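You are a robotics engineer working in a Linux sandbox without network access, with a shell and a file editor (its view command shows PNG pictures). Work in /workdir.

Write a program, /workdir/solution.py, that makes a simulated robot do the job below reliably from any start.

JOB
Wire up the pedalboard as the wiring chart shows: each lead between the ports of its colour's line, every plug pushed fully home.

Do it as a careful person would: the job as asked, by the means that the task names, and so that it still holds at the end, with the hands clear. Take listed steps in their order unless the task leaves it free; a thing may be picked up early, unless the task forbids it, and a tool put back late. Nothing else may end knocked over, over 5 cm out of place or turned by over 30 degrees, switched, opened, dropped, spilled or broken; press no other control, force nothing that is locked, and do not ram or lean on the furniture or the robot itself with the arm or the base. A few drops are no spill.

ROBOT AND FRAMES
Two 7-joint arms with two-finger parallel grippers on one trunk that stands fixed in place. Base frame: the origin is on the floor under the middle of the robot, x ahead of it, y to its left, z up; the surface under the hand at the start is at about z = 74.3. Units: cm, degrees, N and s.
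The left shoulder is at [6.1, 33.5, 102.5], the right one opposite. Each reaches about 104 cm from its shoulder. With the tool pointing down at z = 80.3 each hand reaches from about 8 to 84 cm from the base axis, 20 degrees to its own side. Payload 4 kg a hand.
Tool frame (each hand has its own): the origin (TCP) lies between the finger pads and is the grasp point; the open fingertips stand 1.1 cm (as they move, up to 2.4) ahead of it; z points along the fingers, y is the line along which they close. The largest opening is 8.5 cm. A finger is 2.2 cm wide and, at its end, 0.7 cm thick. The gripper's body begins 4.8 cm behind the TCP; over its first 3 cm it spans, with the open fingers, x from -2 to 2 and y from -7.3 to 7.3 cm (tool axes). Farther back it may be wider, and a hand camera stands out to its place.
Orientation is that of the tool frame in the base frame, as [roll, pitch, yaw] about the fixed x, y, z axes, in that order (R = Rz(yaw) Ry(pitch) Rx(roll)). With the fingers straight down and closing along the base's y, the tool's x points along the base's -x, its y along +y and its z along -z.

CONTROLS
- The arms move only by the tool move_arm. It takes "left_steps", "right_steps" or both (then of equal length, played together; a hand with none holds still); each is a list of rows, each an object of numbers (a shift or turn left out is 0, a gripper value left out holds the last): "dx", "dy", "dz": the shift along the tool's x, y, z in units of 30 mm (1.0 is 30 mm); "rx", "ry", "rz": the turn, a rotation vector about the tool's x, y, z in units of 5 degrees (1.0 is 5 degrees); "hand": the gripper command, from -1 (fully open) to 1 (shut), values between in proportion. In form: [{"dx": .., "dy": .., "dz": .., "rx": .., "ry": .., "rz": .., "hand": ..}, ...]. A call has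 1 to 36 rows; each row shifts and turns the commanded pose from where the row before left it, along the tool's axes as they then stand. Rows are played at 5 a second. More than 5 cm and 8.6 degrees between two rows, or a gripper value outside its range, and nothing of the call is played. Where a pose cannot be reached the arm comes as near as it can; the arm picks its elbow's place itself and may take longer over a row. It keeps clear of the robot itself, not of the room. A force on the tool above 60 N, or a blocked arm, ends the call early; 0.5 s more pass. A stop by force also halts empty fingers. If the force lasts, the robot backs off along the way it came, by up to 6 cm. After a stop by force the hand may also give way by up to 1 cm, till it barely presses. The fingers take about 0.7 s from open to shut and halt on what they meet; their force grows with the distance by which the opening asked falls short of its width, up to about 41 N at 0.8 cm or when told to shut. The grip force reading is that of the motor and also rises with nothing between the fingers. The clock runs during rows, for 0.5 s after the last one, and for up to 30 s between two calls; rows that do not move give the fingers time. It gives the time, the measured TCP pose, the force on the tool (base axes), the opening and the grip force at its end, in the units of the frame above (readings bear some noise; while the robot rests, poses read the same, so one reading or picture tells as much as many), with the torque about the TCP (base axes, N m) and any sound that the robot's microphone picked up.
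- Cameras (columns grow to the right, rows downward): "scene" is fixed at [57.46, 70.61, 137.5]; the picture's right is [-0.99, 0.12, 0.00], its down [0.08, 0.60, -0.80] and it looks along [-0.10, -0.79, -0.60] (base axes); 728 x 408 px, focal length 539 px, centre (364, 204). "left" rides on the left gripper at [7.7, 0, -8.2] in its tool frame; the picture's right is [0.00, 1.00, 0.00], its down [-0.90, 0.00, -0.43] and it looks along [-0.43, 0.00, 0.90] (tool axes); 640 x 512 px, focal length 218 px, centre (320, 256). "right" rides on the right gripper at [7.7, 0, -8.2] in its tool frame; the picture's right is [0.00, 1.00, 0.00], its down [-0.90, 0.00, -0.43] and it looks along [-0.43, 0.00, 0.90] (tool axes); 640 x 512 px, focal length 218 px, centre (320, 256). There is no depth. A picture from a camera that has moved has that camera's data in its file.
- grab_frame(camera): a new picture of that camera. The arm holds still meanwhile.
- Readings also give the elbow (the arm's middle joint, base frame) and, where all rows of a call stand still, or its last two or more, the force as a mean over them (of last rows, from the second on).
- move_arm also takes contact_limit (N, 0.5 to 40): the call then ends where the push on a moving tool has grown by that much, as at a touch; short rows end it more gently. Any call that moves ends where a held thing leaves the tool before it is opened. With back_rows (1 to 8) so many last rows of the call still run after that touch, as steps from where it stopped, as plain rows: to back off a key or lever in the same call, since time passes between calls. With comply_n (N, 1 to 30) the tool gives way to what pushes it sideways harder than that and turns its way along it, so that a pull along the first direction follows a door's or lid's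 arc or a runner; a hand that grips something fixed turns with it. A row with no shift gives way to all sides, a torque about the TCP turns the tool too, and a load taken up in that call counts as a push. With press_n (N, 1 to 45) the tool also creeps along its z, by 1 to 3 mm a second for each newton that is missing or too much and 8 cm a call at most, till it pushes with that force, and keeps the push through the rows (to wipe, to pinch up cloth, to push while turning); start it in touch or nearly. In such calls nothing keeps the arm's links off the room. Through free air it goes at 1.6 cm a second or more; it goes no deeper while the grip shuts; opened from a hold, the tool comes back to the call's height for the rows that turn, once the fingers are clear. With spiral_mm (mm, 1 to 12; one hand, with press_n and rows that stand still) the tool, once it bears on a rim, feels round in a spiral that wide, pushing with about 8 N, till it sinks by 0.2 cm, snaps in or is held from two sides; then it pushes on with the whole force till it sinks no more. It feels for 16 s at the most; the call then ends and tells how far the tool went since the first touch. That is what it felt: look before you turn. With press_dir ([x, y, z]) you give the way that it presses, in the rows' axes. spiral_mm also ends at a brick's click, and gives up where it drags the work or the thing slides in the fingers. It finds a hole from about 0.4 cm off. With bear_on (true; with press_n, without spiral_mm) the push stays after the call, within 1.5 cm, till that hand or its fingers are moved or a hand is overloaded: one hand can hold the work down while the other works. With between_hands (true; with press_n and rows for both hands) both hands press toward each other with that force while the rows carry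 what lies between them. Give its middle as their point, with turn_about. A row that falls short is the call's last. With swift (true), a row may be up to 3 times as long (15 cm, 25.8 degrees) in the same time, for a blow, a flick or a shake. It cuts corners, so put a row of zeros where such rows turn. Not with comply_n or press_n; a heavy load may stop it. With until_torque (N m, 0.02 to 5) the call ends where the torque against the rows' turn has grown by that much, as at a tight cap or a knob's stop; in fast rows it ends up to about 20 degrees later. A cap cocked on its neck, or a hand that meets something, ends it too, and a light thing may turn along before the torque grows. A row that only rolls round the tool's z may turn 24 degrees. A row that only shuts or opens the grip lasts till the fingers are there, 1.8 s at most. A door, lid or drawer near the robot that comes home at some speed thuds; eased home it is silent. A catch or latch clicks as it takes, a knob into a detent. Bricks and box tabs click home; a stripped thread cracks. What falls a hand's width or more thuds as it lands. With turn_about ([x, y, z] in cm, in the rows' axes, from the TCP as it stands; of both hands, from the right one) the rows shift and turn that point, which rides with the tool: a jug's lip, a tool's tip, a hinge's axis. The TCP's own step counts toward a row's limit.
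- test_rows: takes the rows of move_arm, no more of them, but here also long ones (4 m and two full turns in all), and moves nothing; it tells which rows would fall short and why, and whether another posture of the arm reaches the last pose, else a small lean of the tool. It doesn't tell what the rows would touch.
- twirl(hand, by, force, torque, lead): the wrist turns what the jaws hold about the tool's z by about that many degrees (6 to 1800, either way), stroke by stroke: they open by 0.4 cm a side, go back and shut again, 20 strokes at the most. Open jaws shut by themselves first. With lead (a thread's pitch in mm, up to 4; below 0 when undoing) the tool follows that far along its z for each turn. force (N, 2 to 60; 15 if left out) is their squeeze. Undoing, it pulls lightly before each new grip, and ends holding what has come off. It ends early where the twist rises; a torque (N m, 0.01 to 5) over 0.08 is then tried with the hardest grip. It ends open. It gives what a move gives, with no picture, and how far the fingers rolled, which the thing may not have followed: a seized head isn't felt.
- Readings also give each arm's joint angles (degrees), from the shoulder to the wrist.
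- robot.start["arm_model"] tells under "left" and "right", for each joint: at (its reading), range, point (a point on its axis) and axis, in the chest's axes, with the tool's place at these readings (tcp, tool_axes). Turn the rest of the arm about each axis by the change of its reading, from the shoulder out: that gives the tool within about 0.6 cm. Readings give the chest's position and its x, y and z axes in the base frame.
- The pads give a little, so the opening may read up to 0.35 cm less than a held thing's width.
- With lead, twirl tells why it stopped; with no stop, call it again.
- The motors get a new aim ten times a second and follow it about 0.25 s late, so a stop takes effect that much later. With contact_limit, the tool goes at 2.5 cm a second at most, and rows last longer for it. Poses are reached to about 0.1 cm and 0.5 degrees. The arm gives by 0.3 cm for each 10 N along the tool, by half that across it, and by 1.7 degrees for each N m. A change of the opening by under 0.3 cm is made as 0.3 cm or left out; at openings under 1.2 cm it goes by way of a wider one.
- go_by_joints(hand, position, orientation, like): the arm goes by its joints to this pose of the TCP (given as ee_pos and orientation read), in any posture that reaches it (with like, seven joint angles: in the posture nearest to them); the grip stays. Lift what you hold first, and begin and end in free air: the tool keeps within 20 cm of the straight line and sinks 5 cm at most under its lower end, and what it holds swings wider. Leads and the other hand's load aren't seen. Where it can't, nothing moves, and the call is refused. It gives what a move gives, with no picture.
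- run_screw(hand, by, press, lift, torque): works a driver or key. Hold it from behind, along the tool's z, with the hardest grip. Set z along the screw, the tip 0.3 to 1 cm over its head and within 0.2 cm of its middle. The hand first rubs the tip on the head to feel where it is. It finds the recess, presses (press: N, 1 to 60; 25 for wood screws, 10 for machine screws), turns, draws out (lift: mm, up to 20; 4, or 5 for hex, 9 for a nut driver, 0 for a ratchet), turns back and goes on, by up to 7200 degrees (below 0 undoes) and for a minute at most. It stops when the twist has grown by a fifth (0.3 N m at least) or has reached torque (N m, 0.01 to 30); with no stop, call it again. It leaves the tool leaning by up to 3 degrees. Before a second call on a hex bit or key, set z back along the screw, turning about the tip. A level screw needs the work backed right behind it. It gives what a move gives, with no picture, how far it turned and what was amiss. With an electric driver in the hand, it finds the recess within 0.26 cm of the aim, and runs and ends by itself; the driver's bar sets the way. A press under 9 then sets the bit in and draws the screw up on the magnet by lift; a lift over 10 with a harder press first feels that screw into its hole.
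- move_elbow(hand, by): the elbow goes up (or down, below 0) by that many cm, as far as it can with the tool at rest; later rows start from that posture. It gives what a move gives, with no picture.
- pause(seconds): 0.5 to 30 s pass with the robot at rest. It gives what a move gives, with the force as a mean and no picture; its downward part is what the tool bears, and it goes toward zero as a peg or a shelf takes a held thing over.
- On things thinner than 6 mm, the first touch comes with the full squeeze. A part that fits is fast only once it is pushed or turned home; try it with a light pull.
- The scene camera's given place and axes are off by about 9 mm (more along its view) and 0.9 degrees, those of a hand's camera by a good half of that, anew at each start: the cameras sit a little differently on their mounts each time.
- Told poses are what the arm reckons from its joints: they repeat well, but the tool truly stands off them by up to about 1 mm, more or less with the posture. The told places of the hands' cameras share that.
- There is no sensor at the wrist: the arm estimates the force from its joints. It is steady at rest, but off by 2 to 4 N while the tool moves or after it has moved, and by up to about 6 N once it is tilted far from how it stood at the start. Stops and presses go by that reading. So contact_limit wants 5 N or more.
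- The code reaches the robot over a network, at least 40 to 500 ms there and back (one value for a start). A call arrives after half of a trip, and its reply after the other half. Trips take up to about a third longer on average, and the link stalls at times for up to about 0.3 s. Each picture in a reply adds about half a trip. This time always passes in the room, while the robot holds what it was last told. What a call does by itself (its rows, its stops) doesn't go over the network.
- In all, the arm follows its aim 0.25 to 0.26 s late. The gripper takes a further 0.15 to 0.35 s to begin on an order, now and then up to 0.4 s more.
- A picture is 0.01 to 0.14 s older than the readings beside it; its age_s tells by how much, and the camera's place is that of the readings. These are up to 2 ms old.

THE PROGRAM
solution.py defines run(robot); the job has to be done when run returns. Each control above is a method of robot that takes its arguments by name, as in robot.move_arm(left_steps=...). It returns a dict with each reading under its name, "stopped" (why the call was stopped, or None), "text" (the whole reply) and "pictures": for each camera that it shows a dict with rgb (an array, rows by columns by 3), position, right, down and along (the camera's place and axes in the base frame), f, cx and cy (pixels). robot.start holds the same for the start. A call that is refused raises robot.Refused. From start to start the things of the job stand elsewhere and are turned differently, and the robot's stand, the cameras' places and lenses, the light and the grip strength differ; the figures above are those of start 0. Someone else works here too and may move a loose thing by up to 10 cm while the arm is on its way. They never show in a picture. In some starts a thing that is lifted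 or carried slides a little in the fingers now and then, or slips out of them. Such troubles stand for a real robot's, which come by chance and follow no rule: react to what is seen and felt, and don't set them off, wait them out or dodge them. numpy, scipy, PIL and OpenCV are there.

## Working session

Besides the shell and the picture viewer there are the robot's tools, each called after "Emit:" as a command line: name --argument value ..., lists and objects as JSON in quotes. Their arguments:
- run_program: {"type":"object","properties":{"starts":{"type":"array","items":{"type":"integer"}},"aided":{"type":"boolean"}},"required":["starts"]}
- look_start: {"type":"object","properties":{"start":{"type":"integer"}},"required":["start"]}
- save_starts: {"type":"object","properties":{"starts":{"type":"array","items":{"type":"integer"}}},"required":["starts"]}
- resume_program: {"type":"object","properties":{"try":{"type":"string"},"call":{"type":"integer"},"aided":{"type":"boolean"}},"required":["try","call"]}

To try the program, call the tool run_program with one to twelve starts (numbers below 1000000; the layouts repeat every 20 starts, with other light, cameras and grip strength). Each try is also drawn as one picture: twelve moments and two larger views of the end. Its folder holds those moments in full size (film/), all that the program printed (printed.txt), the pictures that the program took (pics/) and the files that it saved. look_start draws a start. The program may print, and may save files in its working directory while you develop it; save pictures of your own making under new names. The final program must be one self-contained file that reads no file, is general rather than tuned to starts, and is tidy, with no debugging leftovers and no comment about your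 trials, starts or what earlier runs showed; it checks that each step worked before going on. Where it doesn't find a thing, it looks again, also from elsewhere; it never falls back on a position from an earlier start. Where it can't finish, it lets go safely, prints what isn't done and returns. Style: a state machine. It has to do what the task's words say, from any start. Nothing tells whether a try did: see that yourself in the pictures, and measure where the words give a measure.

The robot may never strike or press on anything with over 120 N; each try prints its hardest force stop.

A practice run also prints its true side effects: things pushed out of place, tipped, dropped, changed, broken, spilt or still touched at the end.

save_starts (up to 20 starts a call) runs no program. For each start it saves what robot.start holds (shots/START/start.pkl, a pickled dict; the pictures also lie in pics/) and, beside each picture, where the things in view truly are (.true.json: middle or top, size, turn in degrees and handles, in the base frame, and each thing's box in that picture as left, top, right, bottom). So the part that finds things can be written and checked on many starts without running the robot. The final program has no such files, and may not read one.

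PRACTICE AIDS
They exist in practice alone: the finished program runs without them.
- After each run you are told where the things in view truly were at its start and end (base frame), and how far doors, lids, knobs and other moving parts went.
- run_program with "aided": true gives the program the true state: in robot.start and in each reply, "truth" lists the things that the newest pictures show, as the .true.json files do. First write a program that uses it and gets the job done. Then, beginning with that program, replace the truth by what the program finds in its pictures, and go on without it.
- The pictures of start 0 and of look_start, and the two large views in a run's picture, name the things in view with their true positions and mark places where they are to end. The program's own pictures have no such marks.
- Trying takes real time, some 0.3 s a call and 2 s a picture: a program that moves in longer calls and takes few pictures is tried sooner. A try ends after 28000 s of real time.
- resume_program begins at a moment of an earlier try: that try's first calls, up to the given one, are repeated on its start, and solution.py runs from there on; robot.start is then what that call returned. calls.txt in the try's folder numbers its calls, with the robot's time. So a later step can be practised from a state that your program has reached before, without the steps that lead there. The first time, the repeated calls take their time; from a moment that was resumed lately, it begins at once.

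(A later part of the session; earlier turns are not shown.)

Emit:
run_program --starts '[20100,21121,22142,23163,24184,25205,26226,27247,28268,29289]'

```text
start 20100: the program ran to its end; ended at 930 s after 471 calls; force stops 0; side effects: none; picture: runs/029_start20100/film.png
truly, at the start (base frame, cm): yellow patch lead middle [29.4, -5.0, 74.3]; yellow plug middle [26.8, 15.2, 74.6], turned 15.0 degrees; yellow plug middle [32.4, -25.2, 74.6], turned 28.0 degrees; green patch lead middle [40.8, 0.1, 74.3]; green plug middle [40.4, 20.5, 74.6], turned 12.0 degrees; green plug middle [41.5, -20.2, 74.6], turned 8.0 degrees; red power lead middle [44.0, -10.3, 74.3]; red plug middle [43.3, 12.1, 74.6], turned 74.0 degrees; red plug middle [45.1, -32.6, 74.6], turned 13.0 degrees; white power lead middle [50.7, -9.3, 74.3]; white plug middle [50.3, 13.1, 74.6], turned 15.0 degrees; white plug middle [51.5, -31.6, 74.6], turned 9.0 degrees
truly, at the end (base frame, cm): yellow patch lead middle [42.7, -0.2, 76.8]; yellow plug middle [54.1, 2.0, 78.5], turned 94.0 degrees; yellow plug middle [54.1, -4.0, 78.5], turned -63.0 degrees; green patch lead middle [42.6, -15.3, 76.6]; green plug middle [54.1, -12.0, 78.5], turned -178.0 degrees; green plug middle [54.1, -19.8, 78.5], turned -88.0 degrees; red power lead middle [42.4, 13.1, 75.7]; red plug middle [53.6, 6.0, 78.5], turned -90.0 degrees; red plug middle [53.6, 20.7, 78.5], turned -90.0 degrees; white power lead middle [43.5, 5.9, 76.3]; white plug middle [53.2, 16.2, 78.4], turned -175.0 degrees; white plug middle [53.5, -7.9, 78.5], turned 58.0 degrees; blue duster middle [48.4, -63.1, 76.4], its own corners [[52.3, -61.2, 74.4], [45.9, -53.4, 74.4], [54.6, -62.8, 76.7], [44.6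, -74.9, 74.4]], 22% lying open; polish bottle middle [42.0, -83.4, 79.4], turned -90.0 degrees; cleaner bottle middle [33.5, -83.4, 79.4], turned -90.0 degrees; fret oil bottle middle [50.5, -83.4, 79.4], turned -90.0 degrees
Setback in lay_down: the left arm did not arrive: stopped in row 3 (left hand): the force on the tool changed by as much as was asked; the commanded pose now lies on the row's line, as far along as the tool got
Setback in lay_down: the right arm did not arrive: stopped in row 5 (right hand): the force on the tool changed by as much as was asked; the commanded pose now lies on the row's line, as far along as the tool got
Setback in pick: the fingers met something 0.50 cm too high
Setback in aim: the red lead cannot be taken as it lies
Done: every plug is home in its port.

start 21121: the program ran to its end; ended at 563 s after 253 calls; force stops 0; side effects: none; picture: runs/029_start21121/film.png
truly, at the start (base frame, cm): yellow patch lead middle [34.8, -0.8, 74.3]; yellow plug middle [33.0, 19.5, 74.6], turned 13.0 degrees; yellow plug middle [36.9, -21.1, 74.6], turned 26.0 degrees; green patch lead middle [46.2, -1.5, 74.3]; green plug middle [46.8, 18.9, 74.6], turned 10.0 degrees; green plug middle [45.8, -21.9, 74.6], turned 6.0 degrees; red power lead middle [42.5, -8.3, 74.3]; red plug middle [41.7, 14.1, 74.6], turned 75.0 degrees; red plug middle [43.5, -30.6, 74.6], turned 13.0 degrees; white power lead middle [52.2, -6.3, 74.3]; white plug middle [55.1, 15.9, 74.6], turned 6.0 degrees; white plug middle [49.5, -28.5, 74.6], turned 0.0 degrees; wiring chart middle [87.9, 1.2, 91.1], turned -101.0 degrees
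truly, at the end (base frame, cm): yellow patch lead middle [47.7, -0.2, 76.7]; yellow plug middle [59.1, 2.0, 78.5], turned 123.0 degrees; yellow plug middle [59.1, -4.0, 78.5], turned -69.0 degrees; green patch lead middle [47.6, -15.3, 76.6]; green plug middle [59.1, -12.0, 78.5], turned 120.0 degrees; green plug middle [59.1, -19.8, 78.5], turned -58.0 degrees; red power lead middle [47.2, 13.2, 76.2]; red plug middle [58.6, 20.7, 78.5], turned 90.0 degrees; red plug middle [58.6, 6.0, 78.5], turned -86.0 degrees; white power lead middle [48.4, 4.6, 76.1]; white plug middle [58.6, 16.3, 78.5], turned 156.0 degrees; white plug middle [58.6, -8.0, 78.5], turned 7.0 degrees; blue duster middle [53.4, -63.1, 76.4], its own corners [[57.3, -61.2, 74.4], [50.9, -53.4, 74.4], [59.6, -62.8, 76.7], [49.6, -74.9, 74.4]], 22% lying open; cleaner bottle middle [38.5, -83.4, 79.4], turned -90.0 degrees; fret oil bottle middle [55.5, -83.4, 79.4], turned -90.0 degrees
Done: every plug is home in its port.

start 22142: the program ran to its end; ended at 658 s after 314 calls; force stops 0; side effects: none; picture: runs/029_start22142/film.png
truly, at the start (base frame, cm): yellow patch lead middle [42.4, 11.9, 74.3]; yellow plug middle [44.3, 32.2, 74.6], turned 3.0 degrees; yellow plug middle [40.9, -8.5, 74.6], turned 16.0 degrees; green patch lead middle [57.5, 13.7, 74.3]; green plug middle [58.6, 34.1, 74.6], turned 8.0 degrees; green plug middle [56.5, -6.7, 74.6], turned 4.0 degrees; red power lead middle [54.1, 7.4, 74.3]; red plug middle [53.5, 29.8, 74.6], turned 74.0 degrees; red plug middle [55.0, -14.9, 74.6], turned 13.0 degrees; white power lead middle [66.3, 14.6, 74.3]; white plug middle [66.9, 37.0, 74.6], turned 12.0 degrees; white plug middle [65.9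, -7.8, 74.6], turned 6.0 degrees
truly, at the end (base frame, cm): yellow patch lead middle [57.7, 14.8, 76.6]; yellow plug middle [69.1, 17.0, 78.5], turned 110.0 degrees; yellow plug middle [69.1, 11.0, 78.5], turned -63.0 degrees; green patch lead middle [57.6, -0.2, 76.6]; green plug middle [69.1, 3.0, 78.5], turned 98.0 degrees; green plug middle [69.1, -4.8, 78.5], turned 62.0 degrees; red power lead middle [57.2, 28.3, 76.2]; red plug middle [68.6, 35.7, 78.5], turned 90.0 degrees; red plug middle [68.6, 21.0, 78.5], turned 78.0 degrees; white power lead middle [58.5, 20.0, 76.1]; white plug middle [68.6, 31.3, 78.5], turned -90.0 degrees; white plug middle [68.6, 7.0, 78.5], turned 66.0 degrees; cleaner bottle middle [48.5, -68.4, 79.4], turned -90.0 degrees; polish bottle middle [57.0, -68.4, 79.4], turned -90.0 degrees; blue duster middle [63.4, -48.1, 76.4], its own corners [[67.3, -46.2, 74.4], [60.9, -38.4, 74.4], [69.6, -47.8, 76.7], [59.6, -59.9, 74.4]], 22% lying open; fret oil bottle middle [65.5, -68.4, 79.4], turned -90.0 degrees
Setback in aim: the green lead cannot be taken as it lies
Done: every plug is home in its port.

start 23163: the program ran to its end; ended at 654 s after 310 calls; force stops 0; side effects: none; picture: runs/029_start23163/film.png
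truly, at the start (base frame, cm): yellow patch lead middle [36.9, 2.8, 74.3]; yellow plug middle [38.1, 23.2, 74.6], turned 4.0 degrees; yellow plug middle [35.9, -17.5, 74.6], turned 17.0 degrees; green patch lead middle [52.1, -3.2, 74.5]; green plug middle [47.9, 16.8, 74.6], turned -170.0 degrees; green plug middle [56.6, -23.1, 74.6], turned 18.0 degrees; red power lead middle [41.5, 6.8, 74.3]; red plug middle [42.5, 29.2, 74.6], turned 70.0 degrees; red plug middle [40.7, -15.5, 74.6], turned 9.0 degrees; white power lead middle [53.8, -0.7, 74.3]; white plug middle [55.3, 21.6, 74.6], turned 10.0 degrees; white plug middle [52.7, -23.1, 74.6], turned 2.0 degrees; wiring chart middle [81.4, 2.0, 91.1], turned -91.0 degrees
truly, at the end (base frame, cm): yellow patch lead middle [47.7, 4.8, 76.7]; yellow plug middle [59.1, 7.0, 78.5], turned 177.0 degrees; yellow plug middle [59.1, 1.0, 78.5], turned -50.0 degrees; green patch lead middle [48.3, -8.4, 76.4]; green plug middle [59.1, -7.0, 78.5], turned 91.0 degrees; green plug middle [59.1, -14.8, 78.5], turned 82.0 degrees; red power lead middle [47.3, 18.5, 76.1]; red plug middle [58.6, 25.7, 78.5], turned -101.0 degrees; red plug middle [58.6, 11.0, 78.5], turned -69.0 degrees; white power lead middle [51.0, 6.0, 76.5]; white plug middle [58.6, 21.3, 78.5], turned 92.0 degrees; white plug middle [58.6, -3.0, 78.5], turned 90.0 degrees; blue duster middle [53.3, -58.1, 76.4], its own corners [[57.3, -56.2, 74.4], [50.9, -48.4, 74.4], [59.6, -57.8, 76.7], [49.5, -69.9, 74.4]], 22% lying open; cleaner bottle middle [38.5, -78.4, 79.4], turned -90.0 degrees; polish bottle middle [47.0, -78.4, 79.4], turned -90.0 degrees; fret oil bottle middle [55.5, -78.4, 79.4], turned -90.0 degrees
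Done: every plug is home in its port.

start 24184: the program ran to its end; ended at 534 s after 246 calls; force stops 0; side effects: none; picture: runs/029_start24184/film.png
truly, at the start (base frame, cm): yellow patch lead middle [30.1, -6.3, 74.3]; yellow plug middle [28.8, 14.1, 74.6], turned 12.0 degrees; yellow plug middle [31.8, -26.6, 74.6], turned 25.0 degrees; green patch lead middle [42.1, -4.9, 74.3]; green plug middle [42.1, 15.6, 74.6], turned 11.0 degrees; green plug middle [42.2, -25.3, 74.6], turned 7.0 degrees; red power lead middle [38.2, -4.1, 74.3]; red plug middle [38.6, 18.3, 74.6], turned 72.0 degrees; red plug middle [38.2, -26.5, 74.6], turned 10.0 degrees; white power lead middle [45.2, 1.5, 74.3]; white plug middle [42.2, 23.7, 74.6], turned 21.0 degrees; white plug middle [48.5, -20.6, 74.6], turned 16.0 degrees; wiring chart middle [82.4, -10.5, 91.1], turned -78.0 degrees
truly, at the end (base frame, cm): yellow patch lead middle [42.7, -0.2, 76.7]; yellow plug middle [54.1, 2.0, 78.5], turned 123.0 degrees; yellow plug middle [54.1, -4.0, 78.5], turned 72.0 degrees; green patch lead middle [42.6, -15.3, 76.6]; green plug middle [54.1, -12.0, 78.5], turned 92.0 degrees; green plug middle [54.1, -19.8, 78.5], turned 73.0 degrees; red power lead middle [42.2, 13.3, 76.1]; red plug middle [53.6, 20.7, 78.5], turned 90.0 degrees; red plug middle [53.6, 6.0, 78.5], turned 4.0 degrees; white power lead middle [43.4, 4.4, 76.1]; white plug middle [53.6, 16.3, 78.5], turned 92.0 degrees; white plug middle [53.6, -8.0, 78.5], turned 81.0 degrees; blue duster middle [48.4, -63.1, 76.4], its own corners [[52.3, -61.2, 74.4], [45.9, -53.4, 74.4], [54.6, -62.8, 76.7], [44.6, -74.9, 74.4]], 22% lying open; polish bottle middle [42.0, -83.4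, 79.4], turned -90.0 degrees; cleaner bottle middle [33.5, -83.4, 79.4], turned -90.0 degrees; fret oil bottle middle [50.5, -83.4, 79.4], turned -90.0 degrees
Done: every plug is home in its port.

start 25205: the program ran to its end; ended at 577 s after 276 calls; force stops 0; side effects: none; picture: runs/029_start25205/film.png
truly, at the start (base frame, cm): yellow patch lead middle [42.7, 7.1, 74.3]; yellow plug middle [43.3, 27.5, 74.6], turned 6.0 degrees; yellow plug middle [42.5, -13.3, 74.6], turned 19.0 degrees; green patch lead middle [51.8, 11.1, 74.3]; green plug middle [52.3, 31.5, 74.6], turned 10.0 degrees; green plug middle [51.5, -9.2, 74.6], turned 6.0 degrees; red power lead middle [49.2, 1.8, 74.3]; red plug middle [47.5, 24.1, 74.6], turned 77.0 degrees; red plug middle [51.2, -20.5, 74.6], turned 16.0 degrees; white power lead middle [57.9, 4.9, 74.3]; white plug middle [59.8, 27.2, 74.6], turned 9.0 degrees; white plug middle [56.3, -17.4, 74.6], turned 3.0 degrees
truly, at the end (base frame, cm): yellow patch lead middle [52.7, 9.8, 76.7]; yellow plug middle [64.1, 12.0, 78.5], turned -173.0 degrees; yellow plug middle [64.1, 6.0, 78.5], turned 94.0 degrees; green patch lead middle [52.6, -5.4, 76.6]; green plug middle [64.1, -2.0, 78.5], turned 91.0 degrees; green plug middle [64.1, -9.8, 78.5], turned 87.0 degrees; red power lead middle [52.2, 23.3, 76.2]; red plug middle [63.6, 30.7, 78.5], turned 90.0 degrees; red plug middle [63.6, 16.0, 78.5], turned 90.0 degrees; white power lead middle [53.4, 14.4, 76.1]; white plug middle [63.6, 26.3, 78.5], turned 92.0 degrees; white plug middle [63.6, 2.0, 78.5], turned -77.0 degrees; cleaner bottle middle [43.5, -73.4, 79.4], turned -90.0 degrees; blue duster middle [58.3, -53.1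, 76.4], its own corners [[62.3, -51.2, 74.4], [55.9, -43.4, 74.4], [64.6, -52.8, 76.7], [54.5, -64.9, 74.4]], 22% lying open; polish bottle middle [52.0, -73.4, 79.4], turned -90.0 degrees; fret oil bottle middle [60.5, -73.4, 79.4], turned -90.0 degrees
Done: every plug is home in its port.

start 26226: the program ran to its end; ended at 659 s after 344 calls; force stops 0; side effects: none; picture: runs/029_start26226/film.png
truly, at the start (base frame, cm): yellow patch lead middle [37.4, 11.1, 74.3]; yellow plug middle [35.9, 31.5, 74.6], turned 12.0 degrees; yellow plug middle [39.3, -9.2, 74.6], turned 25.0 degrees; green patch lead middle [61.4, 2.7, 74.3]; green plug middle [60.8, 23.1, 74.6], turned 13.0 degrees; green plug middle [62.1, -17.6, 74.6], turned 9.0 degrees; red power lead middle [42.8, 6.7, 74.3]; red plug middle [41.9, 29.0, 74.6], turned 75.0 degrees; red plug middle [44.1, -15.6, 74.6], turned 14.0 degrees; white power lead middle [58.5, 11.0, 74.3]; white plug middle [59.4, 33.3, 74.6], turned 11.0 degrees; white plug middle [57.9, -11.4, 74.6], turned 6.0 degrees
truly, at the end (base frame, cm): yellow patch lead middle [52.7, 9.8, 76.7]; yellow plug middle [64.1, 12.0, 78.5], turned 128.0 degrees; yellow plug middle [64.1, 6.0, 78.5], turned 64.0 degrees; green patch lead middle [52.6, -5.3, 76.6]; green plug middle [64.1, -2.0, 78.5], turned 152.0 degrees; green plug middle [64.1, -9.8, 78.5], turned 49.0 degrees; red power lead middle [52.3, 23.5, 76.1]; red plug middle [63.6, 30.7, 78.5], turned -126.0 degrees; red plug middle [63.6, 16.0, 78.5], turned -62.0 degrees; white power lead middle [53.4, 14.7, 76.0]; white plug middle [63.6, 26.3, 78.5], turned -174.0 degrees; white plug middle [63.6, 2.0, 78.5], turned -80.0 degrees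; cleaner bottle middle [43.5, -73.4, 79.4], turned -90.0 degrees; blue duster middle [58.3, -53.1, 76.4], its own corners [[62.3, -51.2, 74.4], [55.9, -43.4, 74.4], [64.6, -52.8, 76.7], [54.5, -64.9, 74.4]], 22% lying open; polish bottle middle [52.0, -73.4, 79.4], turned -90.0 degrees
Setback in pick: the fingers met something 0.77 cm too high
Done: every plug is home in its port.

start 27247: the program ran to its end; ended at 1328 s after 637 calls; force stops 0; side effects: none; picture: runs/029_start27247/film.png
truly, at the start (base frame, cm): yellow patch lead middle [41.3, -6.6, 74.3]; yellow plug middle [39.4, 13.7, 74.6], turned 13.0 degrees; yellow plug middle [43.5, -26.9, 74.6], turned 26.0 degrees; green patch lead middle [51.8, -12.7, 74.3]; green plug middle [48.5, 7.4, 74.6], turned 20.0 degrees; green plug middle [53.0, -33.1, 74.6], turned 7.0 degrees; red power lead middle [60.1, -14.4, 74.3]; red plug middle [58.3, 7.9, 74.6], turned -175.0 degrees; red plug middle [62.3, -36.6, 74.6], turned 7.0 degrees; white power lead middle [54.6, -4.0, 74.3]; white plug middle [49.9, 17.7, 74.6], turned 32.0 degrees; white plug middle [54.2, -25.6, 74.6], turned 7.0 degrees; blue duster middle [58.4, -68.1, 76.4], its own corners [[62.3, -66.2, 74.4], [55.9, -58.4, 74.4], [64.6, -67.8, 76.7], [54.6, -79.9, 74.4]], 22% lying open
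truly, at the end (base frame, cm): yellow patch lead middle [52.7, -5.3, 76.7]; yellow plug middle [64.1, -3.0, 78.5], turned 104.0 degrees; yellow plug middle [64.1, -9.0, 78.5], turned 76.0 degrees; green patch lead middle [52.6, -20.4, 76.6]; green plug middle [64.1, -17.0, 78.5], turned 92.0 degrees; green plug middle [64.1, -24.8, 78.5], turned 22.0 degrees; red power lead middle [52.2, 7.3, 76.1]; red plug middle [63.6, 15.7, 78.5], turned 95.0 degrees; red plug middle [63.5, 1.0, 78.5], turned 69.0 degrees; white power lead middle [55.7, 2.1, 76.0]; white plug middle [63.5, 11.3, 78.4], turned 16.0 degrees; white plug middle [63.5, -12.9, 78.5], turned 39.0 degrees; blue duster middle [58.4, -68.1, 76.4], its own corners [[62.3, -66.2, 74.4], [55.9, -58.4, 74.4], [64.6, -67.8, 76.7], [54.6, -79.9, 74.4]], 22% lying open; cleaner bottle middle [43.5, -88.4, 79.4], turned -90.0 degrees; polish bottle middle [52.0, -88.4, 79.4], turned -90.0 degrees
Setback in aim: the green lead cannot be taken as it lies
Setback in aim: the red lead cannot be taken as it lies
Setback in choose: no plug can be taken
Setback in aim: the red lead cannot be taken as it lies
Setback in choose: no plug can be taken
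Setback in aim: the red lead cannot be taken as it lies
Setback in lay_down: the left arm did not arrive: stopped in row 3 (left hand): the force on the tool changed by as much as was asked; the commanded pose now lies on the row's line, as far along as the tool got
Setback in lay_down: the left arm did not arrive: stopped in row 3 (left hand): the force on the tool changed by as much as was asked; the commanded pose now lies on the row's line, as far along as the tool got
Setback in line_up: the red plug is not seen in the fingers
Setback in pick: the fingers met something 0.37 cm too high
Done: every plug is home in its port.

start 28268: the program ran to its end; ended at 594 s after 267 calls; force stops 0; side effects: none; picture: runs/029_start28268/film.png
truly, at the start (base frame, cm): yellow patch lead middle [35.7, -9.8, 74.3]; yellow plug middle [37.1, 10.6, 74.6], turned 4.0 degrees; yellow plug middle [34.6, -30.1, 74.6], turned 17.0 degrees; green patch lead middle [47.5, -5.7, 74.3]; green plug middle [47.4, 14.7, 74.6], turned 12.0 degrees; green plug middle [47.9, -26.1, 74.6], turned 8.0 degrees; red power lead middle [43.2, -7.6, 74.3]; red plug middle [42.6, 14.8, 74.6], turned 74.0 degrees; red plug middle [44.1, -29.9, 74.6], turned 13.0 degrees; white power lead middle [54.0, -7.2, 74.3]; white plug middle [54.3, 15.2, 74.6], turned 13.0 degrees; white plug middle [54.1, -29.5, 74.6], turned 7.0 degrees
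truly, at the end (base frame, cm): yellow patch lead middle [47.7, -5.2, 76.8]; yellow plug middle [59.1, -3.0, 78.5], turned 86.0 degrees; yellow plug middle [59.1, -9.0, 78.5], turned -55.0 degrees; green patch lead middle [47.6, -20.3, 76.6]; green plug middle [59.1, -17.0, 78.5], turned 90.0 degrees; green plug middle [59.1, -24.8, 78.5], turned 64.0 degrees; red power lead middle [47.2, 8.2, 76.2]; red plug middle [58.6, 15.7, 78.5], turned 90.0 degrees; red plug middle [58.6, 1.0, 78.5], turned 39.0 degrees; white power lead middle [48.4, -0.3, 76.1]; white plug middle [58.6, 11.3, 78.5], turned -136.0 degrees; white plug middle [58.6, -13.0, 78.5], turned 75.0 degrees; blue duster middle [53.3, -68.1, 76.4], its own corners [[57.3, -66.2, 74.4], [50.9, -58.4, 74.4], [59.6, -67.8, 76.7], [49.5, -79.9, 74.4]], 22% lying open; cleaner bottle middle [38.5, -88.4, 79.4], turned -90.0 degrees; polish bottle middle [47.0, -88.4, 79.4], turned -90.0 degrees; fret oil bottle middle [55.5, -88.4, 79.4], turned -90.0 degrees
Done: every plug is home in its port.

start 29289: the program ran to its end; ended at 535 s after 244 calls; force stops 0; side effects: none; picture: runs/029_start29289/film.png
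truly, at the start (base frame, cm): yellow patch lead middle [30.4, 5.0, 74.4]; yellow plug middle [33.0, 25.2, 74.7], turned 86.0 degrees; yellow plug middle [28.2, -15.3, 74.6], turned 3.0 degrees; green patch lead middle [41.6, 9.0, 74.3]; green plug middle [40.5, 29.4, 74.6], turned 14.0 degrees; green plug middle [42.8, -11.3, 74.6], turned 10.0 degrees; red power lead middle [33.3, 13.3, 74.3]; red plug middle [31.0, 35.6, 74.6], turned 39.0 degrees; red plug middle [35.9, -8.9, 74.6], turned 18.0 degrees; white power lead middle [44.8, 6.1, 74.3]; white plug middle [43.6, 28.4, 74.6], turned 17.0 degrees; white plug middle [46.3, -16.3, 74.6], turned 11.0 degrees
truly, at the end (base frame, cm): yellow patch lead middle [42.7, 14.8, 76.7]; yellow plug middle [54.1, 17.0, 78.5], turned 103.0 degrees; yellow plug middle [54.1, 11.0, 78.5], turned 89.0 degrees; green patch lead middle [42.6, -0.3, 76.6]; green plug middle [54.1, 3.0, 78.5], turned 116.0 degrees; green plug middle [54.1, -4.8, 78.5], turned -65.0 degrees; red power lead middle [42.3, 28.4, 76.1]; red plug middle [53.6, 35.7, 78.5], turned 106.0 degrees; red plug middle [53.6, 21.0, 78.5], turned 77.0 degrees; white power lead middle [43.4, 19.2, 76.2]; white plug middle [53.6, 31.3, 78.5], turned 90.0 degrees; white plug middle [53.6, 7.0, 78.5], turned 51.0 degrees; polish bottle middle [42.0, -68.4, 79.4], turned -90.0 degrees; cleaner bottle middle [33.5, -68.4, 79.4], turned -90.0 degrees; blue duster middle [48.3, -48.1, 76.4], its own corners [[52.3, -46.2, 74.4], [45.9, -38.4, 74.4], [54.6, -47.8, 76.7], [44.5, -59.9, 74.4]], 22% lying open; fret oil bottle middle [50.5, -68.4, 79.4], turned -90.0 degrees
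Done: every plug is home in its port.
```

```bash
cd /workdir; ls runs | tail -15; ls runs/029_start20100 runs/029_start20100/film; ls runs/029_start20100/pics | wc -l; cat runs/029_start20100/printed.txt; wc -l src/*.py
```

```text
027_start7011
027_start7014
027_start7015
028_start7001
028_start7013
029_start20100
029_start21121
029_start22142
029_start23163
029_start24184
029_start25205
029_start26226
029_start27247
029_start28268
029_start29289
runs/029_start20100:
calls.txt
film
film.png
pics
printed.txt
solution.py

runs/029_start20100/film:
00_0s.png
01_41s.png
02_66s.png
03_106s.png
04_148s.png
05_213s.png
06_276s.png
07_403s.png
08_563s.png
09_735s.png
10_817s.png
11_930s.png
250
Setback in lay_down: the left arm did not arrive: stopped in row 3 (left hand): the force on the tool changed by as much as was asked; the commanded pose now lies on the row's line, as far along as the tool got
Setback in lay_down: the right arm did not arrive: stopped in row 5 (right hand): the force on the tool changed by as much as was asked; the commanded pose now lies on the row's line, as far along as the tool got
Setback in pick: the fingers met something 0.50 cm too high
Setback in aim: the red lead cannot be taken as it lies
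Done: every plug is home in its port.
  218 src/10_base.py
  157 src/20_arm.py
   86 src/30_board.py
   45 src/35_chart.py
  223 src/40_leads.py
  171 src/50_plan.py
  246 src/55_planner.py
  409 src/60_job.py
 1555 total
```

```bash
cd /workdir; cat src/60_job.py
```

```text
# ---------------------------------------------------------------- the state machine

GUARD = 9.0             # N; a tug at which a move stops
HOME = 0.25             # a plug that stands out farther than this is not home
MOST_MOVES, MOST_SETBACKS, MOST_PRESSES = 100, 60, 3


class Job:
    """Each state is a method that does one step, checks it and returns the next state."""

    def __init__(self, robot):
        self.refusal = robot.Refused
        self.arms = [Arm(robot, name) for name in SIDE]
        self.arm = self.arms[0]         # the arm that is at work; the other one is parked
        self.board = self.scene = self.planner = None
        self.plan = None
        self.held = None                # the plug in the fingers, in the tool frame
        self.first_sight = None         # how it lay in them when they had shut
        self.trail = []                 # the way along which it has been carried
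        self.port = self.roll = None    # where it is going, and the hand's roll there
        self.proud = {}                 # port -> how far its plug stands out
        self.presses = Counter()
        self.moves = self.setbacks = 0

    def run(self):
        state = self.prepare
        while state:
            try:
                state = state()
            except (Trouble, self.refusal) as trouble:
                print(f"Setback in {state.__name__}: {trouble}")
                self.setbacks += 1
                state = self.recover if self.setbacks < MOST_SETBACKS + 3 else self.report

    # ------------------------------------------------------------ moving about

    def board_pose(self, x, y, z, heading=0.0, lean=0.0, roll=0.0):
        return Pose(self.board.to_base([x, y, z]), self.board.yaw + heading, lean, roll)

    def raised(self, pose, margin):
        """The pose, lifted till it is clear of the pedalboard and not too near the shoulder."""
        seated = self.scene.seated if self.scene else ()
        for _ in range(25):
            if clearance(pose, max(self.arm.gap, 2.4), self.board, seated) > margin and not self.arm.cramped(pose):
                break
            pose = pose.shifted(UP)
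        return pose

    def route(self, *goals, margin):
        """A path through the goals that rises over whatever is in the way."""
        path = [self.arm.within_reach(pose) for pose in self.arm.path(goals, 4.0)[1:]]
        lifts = ndimage.maximum_filter1d([self.raised(pose, margin).pos[2] - pose.pos[2] for pose in path], 3)
        return [self.arm.within_reach(pose.shifted(lift * UP)) for pose, lift in zip(path, lifts)] + [goals[-1]]

    def travel(self, pose, gap):
        """Take the empty hand to a pose, passing over the leads."""
        ends = [end.at_height(max(end.pos[2], self.board.table + 9.0)) for end in (self.arm.aim, pose)]
        self.arm.go(*self.route(*ends, margin=2.5), pose, gap=gap)

    def look_from(self, *poses, gap=2.4):
        """Pictures from the poses or from as near to them as the arm gets, the nearer end first."""
        if np.linalg.norm(poses[-1].pos - self.arm.aim.pos) < np.linalg.norm(poses[0].pos - self.arm.aim.pos):
            poses = poses[::-1]
        views = []
        for pose in poses:
            self.travel(self.raised(self.arm.within_reach(self.raised(pose, 2.5)), 2.5), gap)
            views.append(self.arm.look())
        return views

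    def look_down(self, *places):
        """Pictures of the table, each balanced by the table's own colour."""
        views = self.look_from(*[self.board_pose(*place, heading=5.0 * self.arm.side) for place in places])
        greys = [table_grey(view, self.board) for view in views]
        self.arm.grey = np.mean(greys, axis=0)
        return [view.balance(grey) for view, grey in zip(views, greys)]

    def take_turn(self, arm):
        if self.arm is not arm or arm.twisted:
            self.arm.park()
        self.arm = arm

    # ------------------------------------------------------------ getting to know the scene

    def prepare(self):
        for arm in self.arms[::-1]:
            arm.park()
        return self.find_board

    def find_board(self):
        places = [(44.0, 8.0, 0.0), (40.0, 25.0, 10.0), (40.0, -5.0, -15.0), (32.0, 10.0, 0.0)]
        self.take_turn(self.arms[0])
        for x, y, heading in np.roll(places, -self.setbacks, axis=0):
            self.arm.go(Pose(np.array([x, y, SURFACE + 34.0]), heading, 20.0), gap=FULL_GAP)
            score, self.board = rough_board(self.arm.look())
            if score > 0.5:
                return self.calibrate
        raise Trouble("the pedalboard is not in sight")

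    def calibrate(self):
        """Look at the ports from several sides; that fixes the board's place and the cameras' mounts."""
        sightings = []
        for arm in self.arms:
            self.take_turn(arm)
            side = arm.side
            arm.go(self.board_pose(-12.0, 8.0 * side, 20.0, lean=20.0), gap=FULL_GAP)
            for x, y, z, heading, lean, roll in ((-10, 4, 12, 5, 20, 0), (-7, 4, 7, 45, 0, 0), (-7, 6, 7, -15, 5, 0),
                                                 (-8, 8, 6, 5, 10, -20), (-8, 16, 6, 15, 10, 0)):
                arm.go(arm.within_reach(self.board_pose(x, y * side, z, heading * side, lean, roll * side)))
                view = arm.look()
                sightings.append((arm.name, view, match_ports(view, self.board, 2.5)))
            arm.grey = table_grey(view, self.board)
            if sum(bool(ports) for hand, _, ports in sightings if hand == arm.name) < 3:
                raise Trouble(f"the {arm.name} camera does not find the ports")
        self.board, mounts, error = fit_board(self.board, [sighting for sighting in sightings if sighting[2]])
        if error > 0.5:
            raise Trouble("the views of the ports do not agree")
        for arm in self.arms:
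            arm.mount = mounts[arm.name]
        return self.read_chart

    def read_chart(self):
        for x, y, z, lean in ((10, -4, 30, 45), (8, -4, 38, 35), (10, -14, 32, 40), (10, 6, 32, 40), (0, -4, 34, 45)):
            self.arm.go(self.arm.within_reach(self.board_pose(x, y, z, lean=lean)))
            wiring = read_wiring(self.arm.look(), self.board)
            if wiring:
                self.scene = Scene(self.board, wiring)
                self.planner = Planner(self.scene, self.arms)
                return self.survey
        raise Trouble("the chart cannot be read")

    def survey(self):
        """Find the plugs that still lie on the table."""
        scene = self.scene
        if not any(map(scene.free_ports, scene.wiring)):
            return self.inspect
        self.take_turn(self.arm)
        scene.views, scene.loose = self.look_down((-6, 6, 20), (-13, -12, 20)), []
        scene.add_plugs(scene.views)
        for y in (20, -24):
            if any(map(scene.missing, scene.wiring)):
                scene.add_plugs(self.look_down((-6, y, 16), (-14, y, 16)))
        scene.add_stand_ins()
        return self.choose

    def choose(self):
        self.moves += 1
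        if self.moves > MOST_MOVES:
            return self.finish
        self.plan = self.planner.next_plan(self.arm)
        if not self.plan:
            self.planner.try_harder()
            raise Trouble("no plug can be taken")
        self.take_turn(self.plan.grasp.arm)
        return self.aim

    # ------------------------------------------------------------ taking hold

    def aim(self):
        """Look at the place from close by; the lead may have been moved."""
        plan, old = self.plan, self.plan.grasp.plug
        pose = Pose(old.grip + (FINGERTIP - old.kind.radius) * UP, plan.grasp.pose.heading)
        ahead, left = direction(pose.heading), direction(pose.heading + 90.0)
        views = self.look_from(*[pose.shifted(4.5 * ahead + side * left + 7.0 * UP) for side in (-4.5, 4.5)])
        if plan.action == "tug":
            found = [piece for piece in [fit_cord(views, old)] if piece.score > 0.5]
        else:
            found = self.scene.find(views, old.colour, old.middle, (5.0, 5.0))
        if not found:
            raise Trouble(f"the {old.colour} lead is not where it was")
        plug = min(found, key=lambda plug: np.linalg.norm(plug.middle - old.middle))
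        if self.scene.lift(plug) < 0.22:
            plug = self.scene.settled(plug, views)
        for grasp in self.planner.grasps(plan.action, plug, views, self.arm):
            if abs(grasp.pose.heading - pose.heading) < 60.0 \
                    and (plan.action != "plug" or np.isfinite(self.planner.effort(grasp, plan.port))):
                self.plan = replace(plan, grasp=grasp)
                return self.pick
        self.planner.misses.append(plan)        # counts twice, for a second look would show the same
        raise Trouble(f"the {old.colour} lead cannot be taken as it lies")

    def sight_held(self):
        """How far the held plug seems shifted along its axis, judged by its rear end."""
        pose, held = self.arm.pose, self.held
        view = self.arm.look(gain=2.0 if held.colour == "white" else 1.0)      # it is dim between the fingers
        plug = replace(held, front=pose.to_base(held.front), axis=pose.axes @ held.axis)
        shifts, marks = slide_marks(view, plug, 1.5, 1.5)
        rear = marks[:, 2:4].mean(axis=1)
        if rear.max() < 0.5:
            raise Trouble(f"the {held.colour} plug is not seen in the fingers")
        return shifts[rear.argmax()]

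    def pick(self):
        arm, grasp = self.arm, self.plan.grasp
        hover = grasp.pose.shifted(-7.0 * grasp.pose.axes[:, 2])
        arm.go(hover.at_height(max(arm.aim.pos[2], hover.pos[2])), hover, gap=grasp.gap)
        on_table = self.scene.lift(grasp.plug) < 0.1 and not grasp.shallow
        early = arm.touch_down(grasp.pose, past=0.7 if on_table else 0.0)
        if early > (0.4 if self.plan.action == "relay" else 0.27):
            raise Trouble(f"the fingers met something {early:.2f} cm too high")
        arm.set_gap(0.0)
        off = abs(arm.gap - 2.0 * grasp.plug.kind.radius)
        if arm.empty or off > (0.25 if self.plan.action == "plug" else 0.6):
            raise Trouble(f"the fingers have shut to {arm.gap:.2f} cm")
        self.held, self.trail = grasp.held(arm.pose), [arm.pose]
        if self.plan.action != "plug":
            return self.lay_down
        self.first_sight = self.sight_held()
        if abs(self.first_sight) > 0.35:
            raise Trouble(f"the {self.held.colour} plug lies askew in the fingers")
        return self.carry

    def bring(self, *poses):
        """Move what is held, and stop if its cord pulls."""
        self.trail += poses
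        self.arm.go(*poses, step=2.0, contact_limit=GUARD)

    def lay_down(self):
        arm, target = self.arm, self.plan.target
        lift = 6.0 if self.plan.action == "relay" and self.scene.seated else 1.8
        self.bring(arm.aim.shifted(-lift * arm.aim.axes[:, 2]))
        self.bring(*self.route(target.shifted(lift * UP), margin=0.3))
        arm.touch_down(target)
        return self.release

    def let_go(self):
        self.arm.let_go()
        self.held = self.plan = None

    def release(self):
        self.let_go()
        return self.press_home if self.to_press() else self.survey

    # ------------------------------------------------------------ plugging in

    def before_port(self, distance):
        """The pose with the held plug on the port's axis, its body this far from the device."""
        inward = self.board.axes[:, 0]
        return holding_pose(self.held, self.board.port(self.port) - distance * inward, inward, self.roll)

    def protrusion(self):
        """How far the held plug's body still is from the device."""
        return -self.board.to_board(self.arm.pose.to_base(self.held.front))[0]

    def way_to_port(self, start, end):
        """The corners of the held plug's way.  It goes round the loops of other leads, so as not to hook them,
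        and climbs meanwhile, so that its cord bends in the air and does not shove the far plug."""
        scene, colour = self.scene, self.held.colour
        (x0, y0, _), (x1, y1, _) = self.board.to_board([start, end])
        passed = [PORTS[port] for port in scene.seated - set(scene.wiring[colour])
                  if min(y0, y1) < PORTS[port] < max(y0, y1)]
        direct = [(x0, y0, 1.5), (x1 - 4.0, y1, 5.5), (x1, y1, 5.0)]
        if passed:
            way, front = np.sign(y1 - y0), -LOOP_DEPTH - 6.0
            first, last = sorted([min(passed), max(passed)], key=lambda y: way * y)
            top = min(2.0 + 0.7 * abs(last - first), 16.0)
            points = self.board.to_base([
                direct[0], (min(x0, front + 7.0), y0 if way * (first - y0) < 5.0 else first - 5.0 * way, 1.5),
                (front, first, 2.0), (front, (first + last) / 2.0, 0.75 * top + 0.5), (front, last, top),
                (x1 - 4.0, y1, max(5.5, 0.65 * top)), direct[-1]])
            if scene.leash(colour, points[1:]).max() < self.held.kind.length - 3.0:
                return points
        return self.board.to_base(direct)

    def carry(self):
        arm = self.arm
        self.port = self.plan.port
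        self.roll = plugging_roll(arm, self.held, self.board, self.port, self.scene.seated) or 0.0
        start, end = arm.aim, self.before_port(self.held.kind.pin + 1.5)
        end = replace(end, heading=arm.unwrap(end.heading))
        points = self.way_to_port(start.pos, end.pos)
        done = np.cumsum([0.0, *np.linalg.norm(np.diff(points, axis=0), axis=1)])
        turned = np.minimum(done / min(done[-2], 22.0), 1.0)
        poses = [replace(start.toward(end, share), pos=point) for share, point in zip(turned, points)]
        self.bring(poses[0])
        self.bring(*self.route(*poses[1:], margin=0.3), end)
        return self.line_up

    def line_up(self):
        """Make sure that the plug still lies in the fingers as it did."""
        if abs(self.sight_held() - self.first_sight) > 0.25:
            raise Trouble(f"the {self.held.colour} plug has slid in the fingers")
        self.arm.go(self.before_port(self.held.kind.pin + 0.5))
        self.trail.append(self.arm.aim)
        return self.insert

    def push(self, force):
        """Push along the port's axis.  The arm gives under the load, so the aim goes deeper and leans against it."""
        goal = self.before_port(-1.8)
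        goal = replace(goal, lean=goal.lean - 2.0 * np.sign(self.held.axis[0]))
        self.arm.move(self.before_port(min(self.protrusion(), 1.0) - 0.2), goal, step=0.15, contact_limit=force)

    def wriggle(self, force):
        """Press and circle, which finds the port or frees a wedged pin."""
        arm = self.arm
        arm.move(arm.pose)
        arm.play([{}] * 3, press_n=force, spiral_mm=4.0, press_dir=(self.board.axes[:, 0] @ arm.pose.axes).tolist())
        arm.aim = arm.pose

    def drive_home(self, *efforts):
        """Make the efforts, each a way of pushing and its force, till the plug snaps home; tells whether it did."""
        self.arm.snapped = False
        for effort, force in efforts:
            if self.arm.empty:
                raise Trouble(f"the {self.held.colour} plug has left the fingers")
            effort(force)
            if self.arm.snapped:
                return True
        return False

    def insert(self):
        pin = self.held.kind.pin
        efforts = [(self.push, 24.0), (self.wriggle, 15.0), (self.push, 28.0), *[(self.wriggle, 28.0)] * 2]
        if pin > 2.0:       # a long pin goes in lightly at first; if it meets the rim, it has to feel for the port
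            touched = self.arm.move(self.before_port(1.5), step=0.15, contact_limit=8.0)
            if touched and self.protrusion() > pin - 0.5:
                efforts = efforts[1:]
        if not self.drive_home(*efforts):
            protrusion = self.protrusion() - self.sight_held() + self.first_sight
            if protrusion > max(pin - 1.8, HOME):       # it would not stay in by itself
                raise Trouble(f"the {self.held.colour} plug does not go into {self.port}")
            self.proud[self.port] = protrusion
        self.scene.seated.add(self.port)
        return self.release

    def to_press(self):
        return [port for port in self.proud if self.presses[port] < MOST_PRESSES]

    def press_home(self):
        """Take a plug that is in its port by the boot, and push against the back of its body."""
        self.port = self.to_press()[0]
        self.presses[self.port] += 1
        plug, others = self.scene.plug_in(self.port), self.scene.seated - {self.port}
        for way, arm in product((-1.0, 1.0), sorted(self.arms, key=lambda arm: arm is not self.arm)):
            held = replace(plug, front=np.array([way * (plug.kind.body + 1.3), 0.0, FINGERTIP - plug.kind.radius]),
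                           axis=np.array([way, 0.0, 0.0]))
            self.roll = plugging_roll(arm, held, self.board, self.port, others)
            if self.roll is not None:
                break
        else:
            raise Trouble(f"neither hand reaches the plug in {self.port}")
        self.take_turn(arm)
        self.held, self.trail = held, []
        pose = self.before_port(max(self.proud[self.port], 0.0))
        self.travel(pose.shifted(-5.0 * pose.axes[:, 2]), gap=1.9)
        arm.go(pose, step=0.6, contact_limit=6.0)
        arm.set_gap(0.0)
        self.drive_home((self.push, 32.0), (self.wriggle, 28.0))
        self.let_go()
        return self.inspect

    # ------------------------------------------------------------ checking and ending

    def inspect(self):
        """See which ports have their plug, and whether it is home."""
        scene, views = self.scene, []
        ports = [port for ports in scene.wiring.values() for port in ports]
        for x, ys in ((-2.0, (15.0, 1.0, -13.0)), (1.0, (20.0, 8.0, -6.0, -18.0))):
            views += self.look_from(*[self.board_pose(x, y, 11.0, lean=15.0) for y in ys])
            protrusions = {port: protrusion_in(views, scene.plug_in(port)) for port in ports}
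            if all(protrusions[port] is not None and protrusions[port] < HOME for port in scene.seated):
                break
        scene.seated = {port for port in ports if protrusions[port] is not None}
        self.proud = {port: protrusions[port] for port in scene.seated if protrusions[port] > HOME}
        if self.to_press():
            return self.press_home
        return self.finish if len(scene.seated) == len(ports) else self.survey

    def put_back(self):
        """Take what is held back along the way it came, and lower it to the table."""
        arm = self.arm
        nearest = int(np.argmin([np.linalg.norm(pose.pos - arm.pose.pos) for pose in self.trail]))
        if nearest == 0 or not arm.move(*self.trail[nearest:0:-1], step=2.0, contact_limit=GUARD):
            arm.touch_down(self.trail[0])
        elif clearance(arm.aim.at_height(self.trail[0].pos[2]), 2.4, self.board, self.scene.seated) > 0.0:
            arm.touch_down(arm.aim.at_height(self.trail[0].pos[2]))

    def recover(self):
        """Let go safely, then go on from what can be seen."""
        carried = self.held is not None
        if carried and self.trail and not self.arm.empty:
            self.put_back()
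        if self.plan:
            self.planner.misses.append(self.plan)
        self.let_go()
        self.arm.park()
        if self.setbacks >= MOST_SETBACKS:
            return self.finish
        if not self.scene:
            return self.find_board
        return self.inspect if carried else self.survey

    def finish(self):
        self.arm.park()
        return self.report

    def report(self):
        if not self.scene:
            print("Not done: the pedalboard or its chart could not be made out, and no lead is plugged in.")
            return None
        lacking = [f"the {colour} plug is not home in {port}" for colour, ports in self.scene.wiring.items()
                   for port in ports if port not in self.scene.seated or port in self.proud]
        print(f"Not done: {'; '.join(lacking)}." if lacking else "Done: every plug is home in its port.")
        return None


def run(robot):
    Job(robot).run()
```

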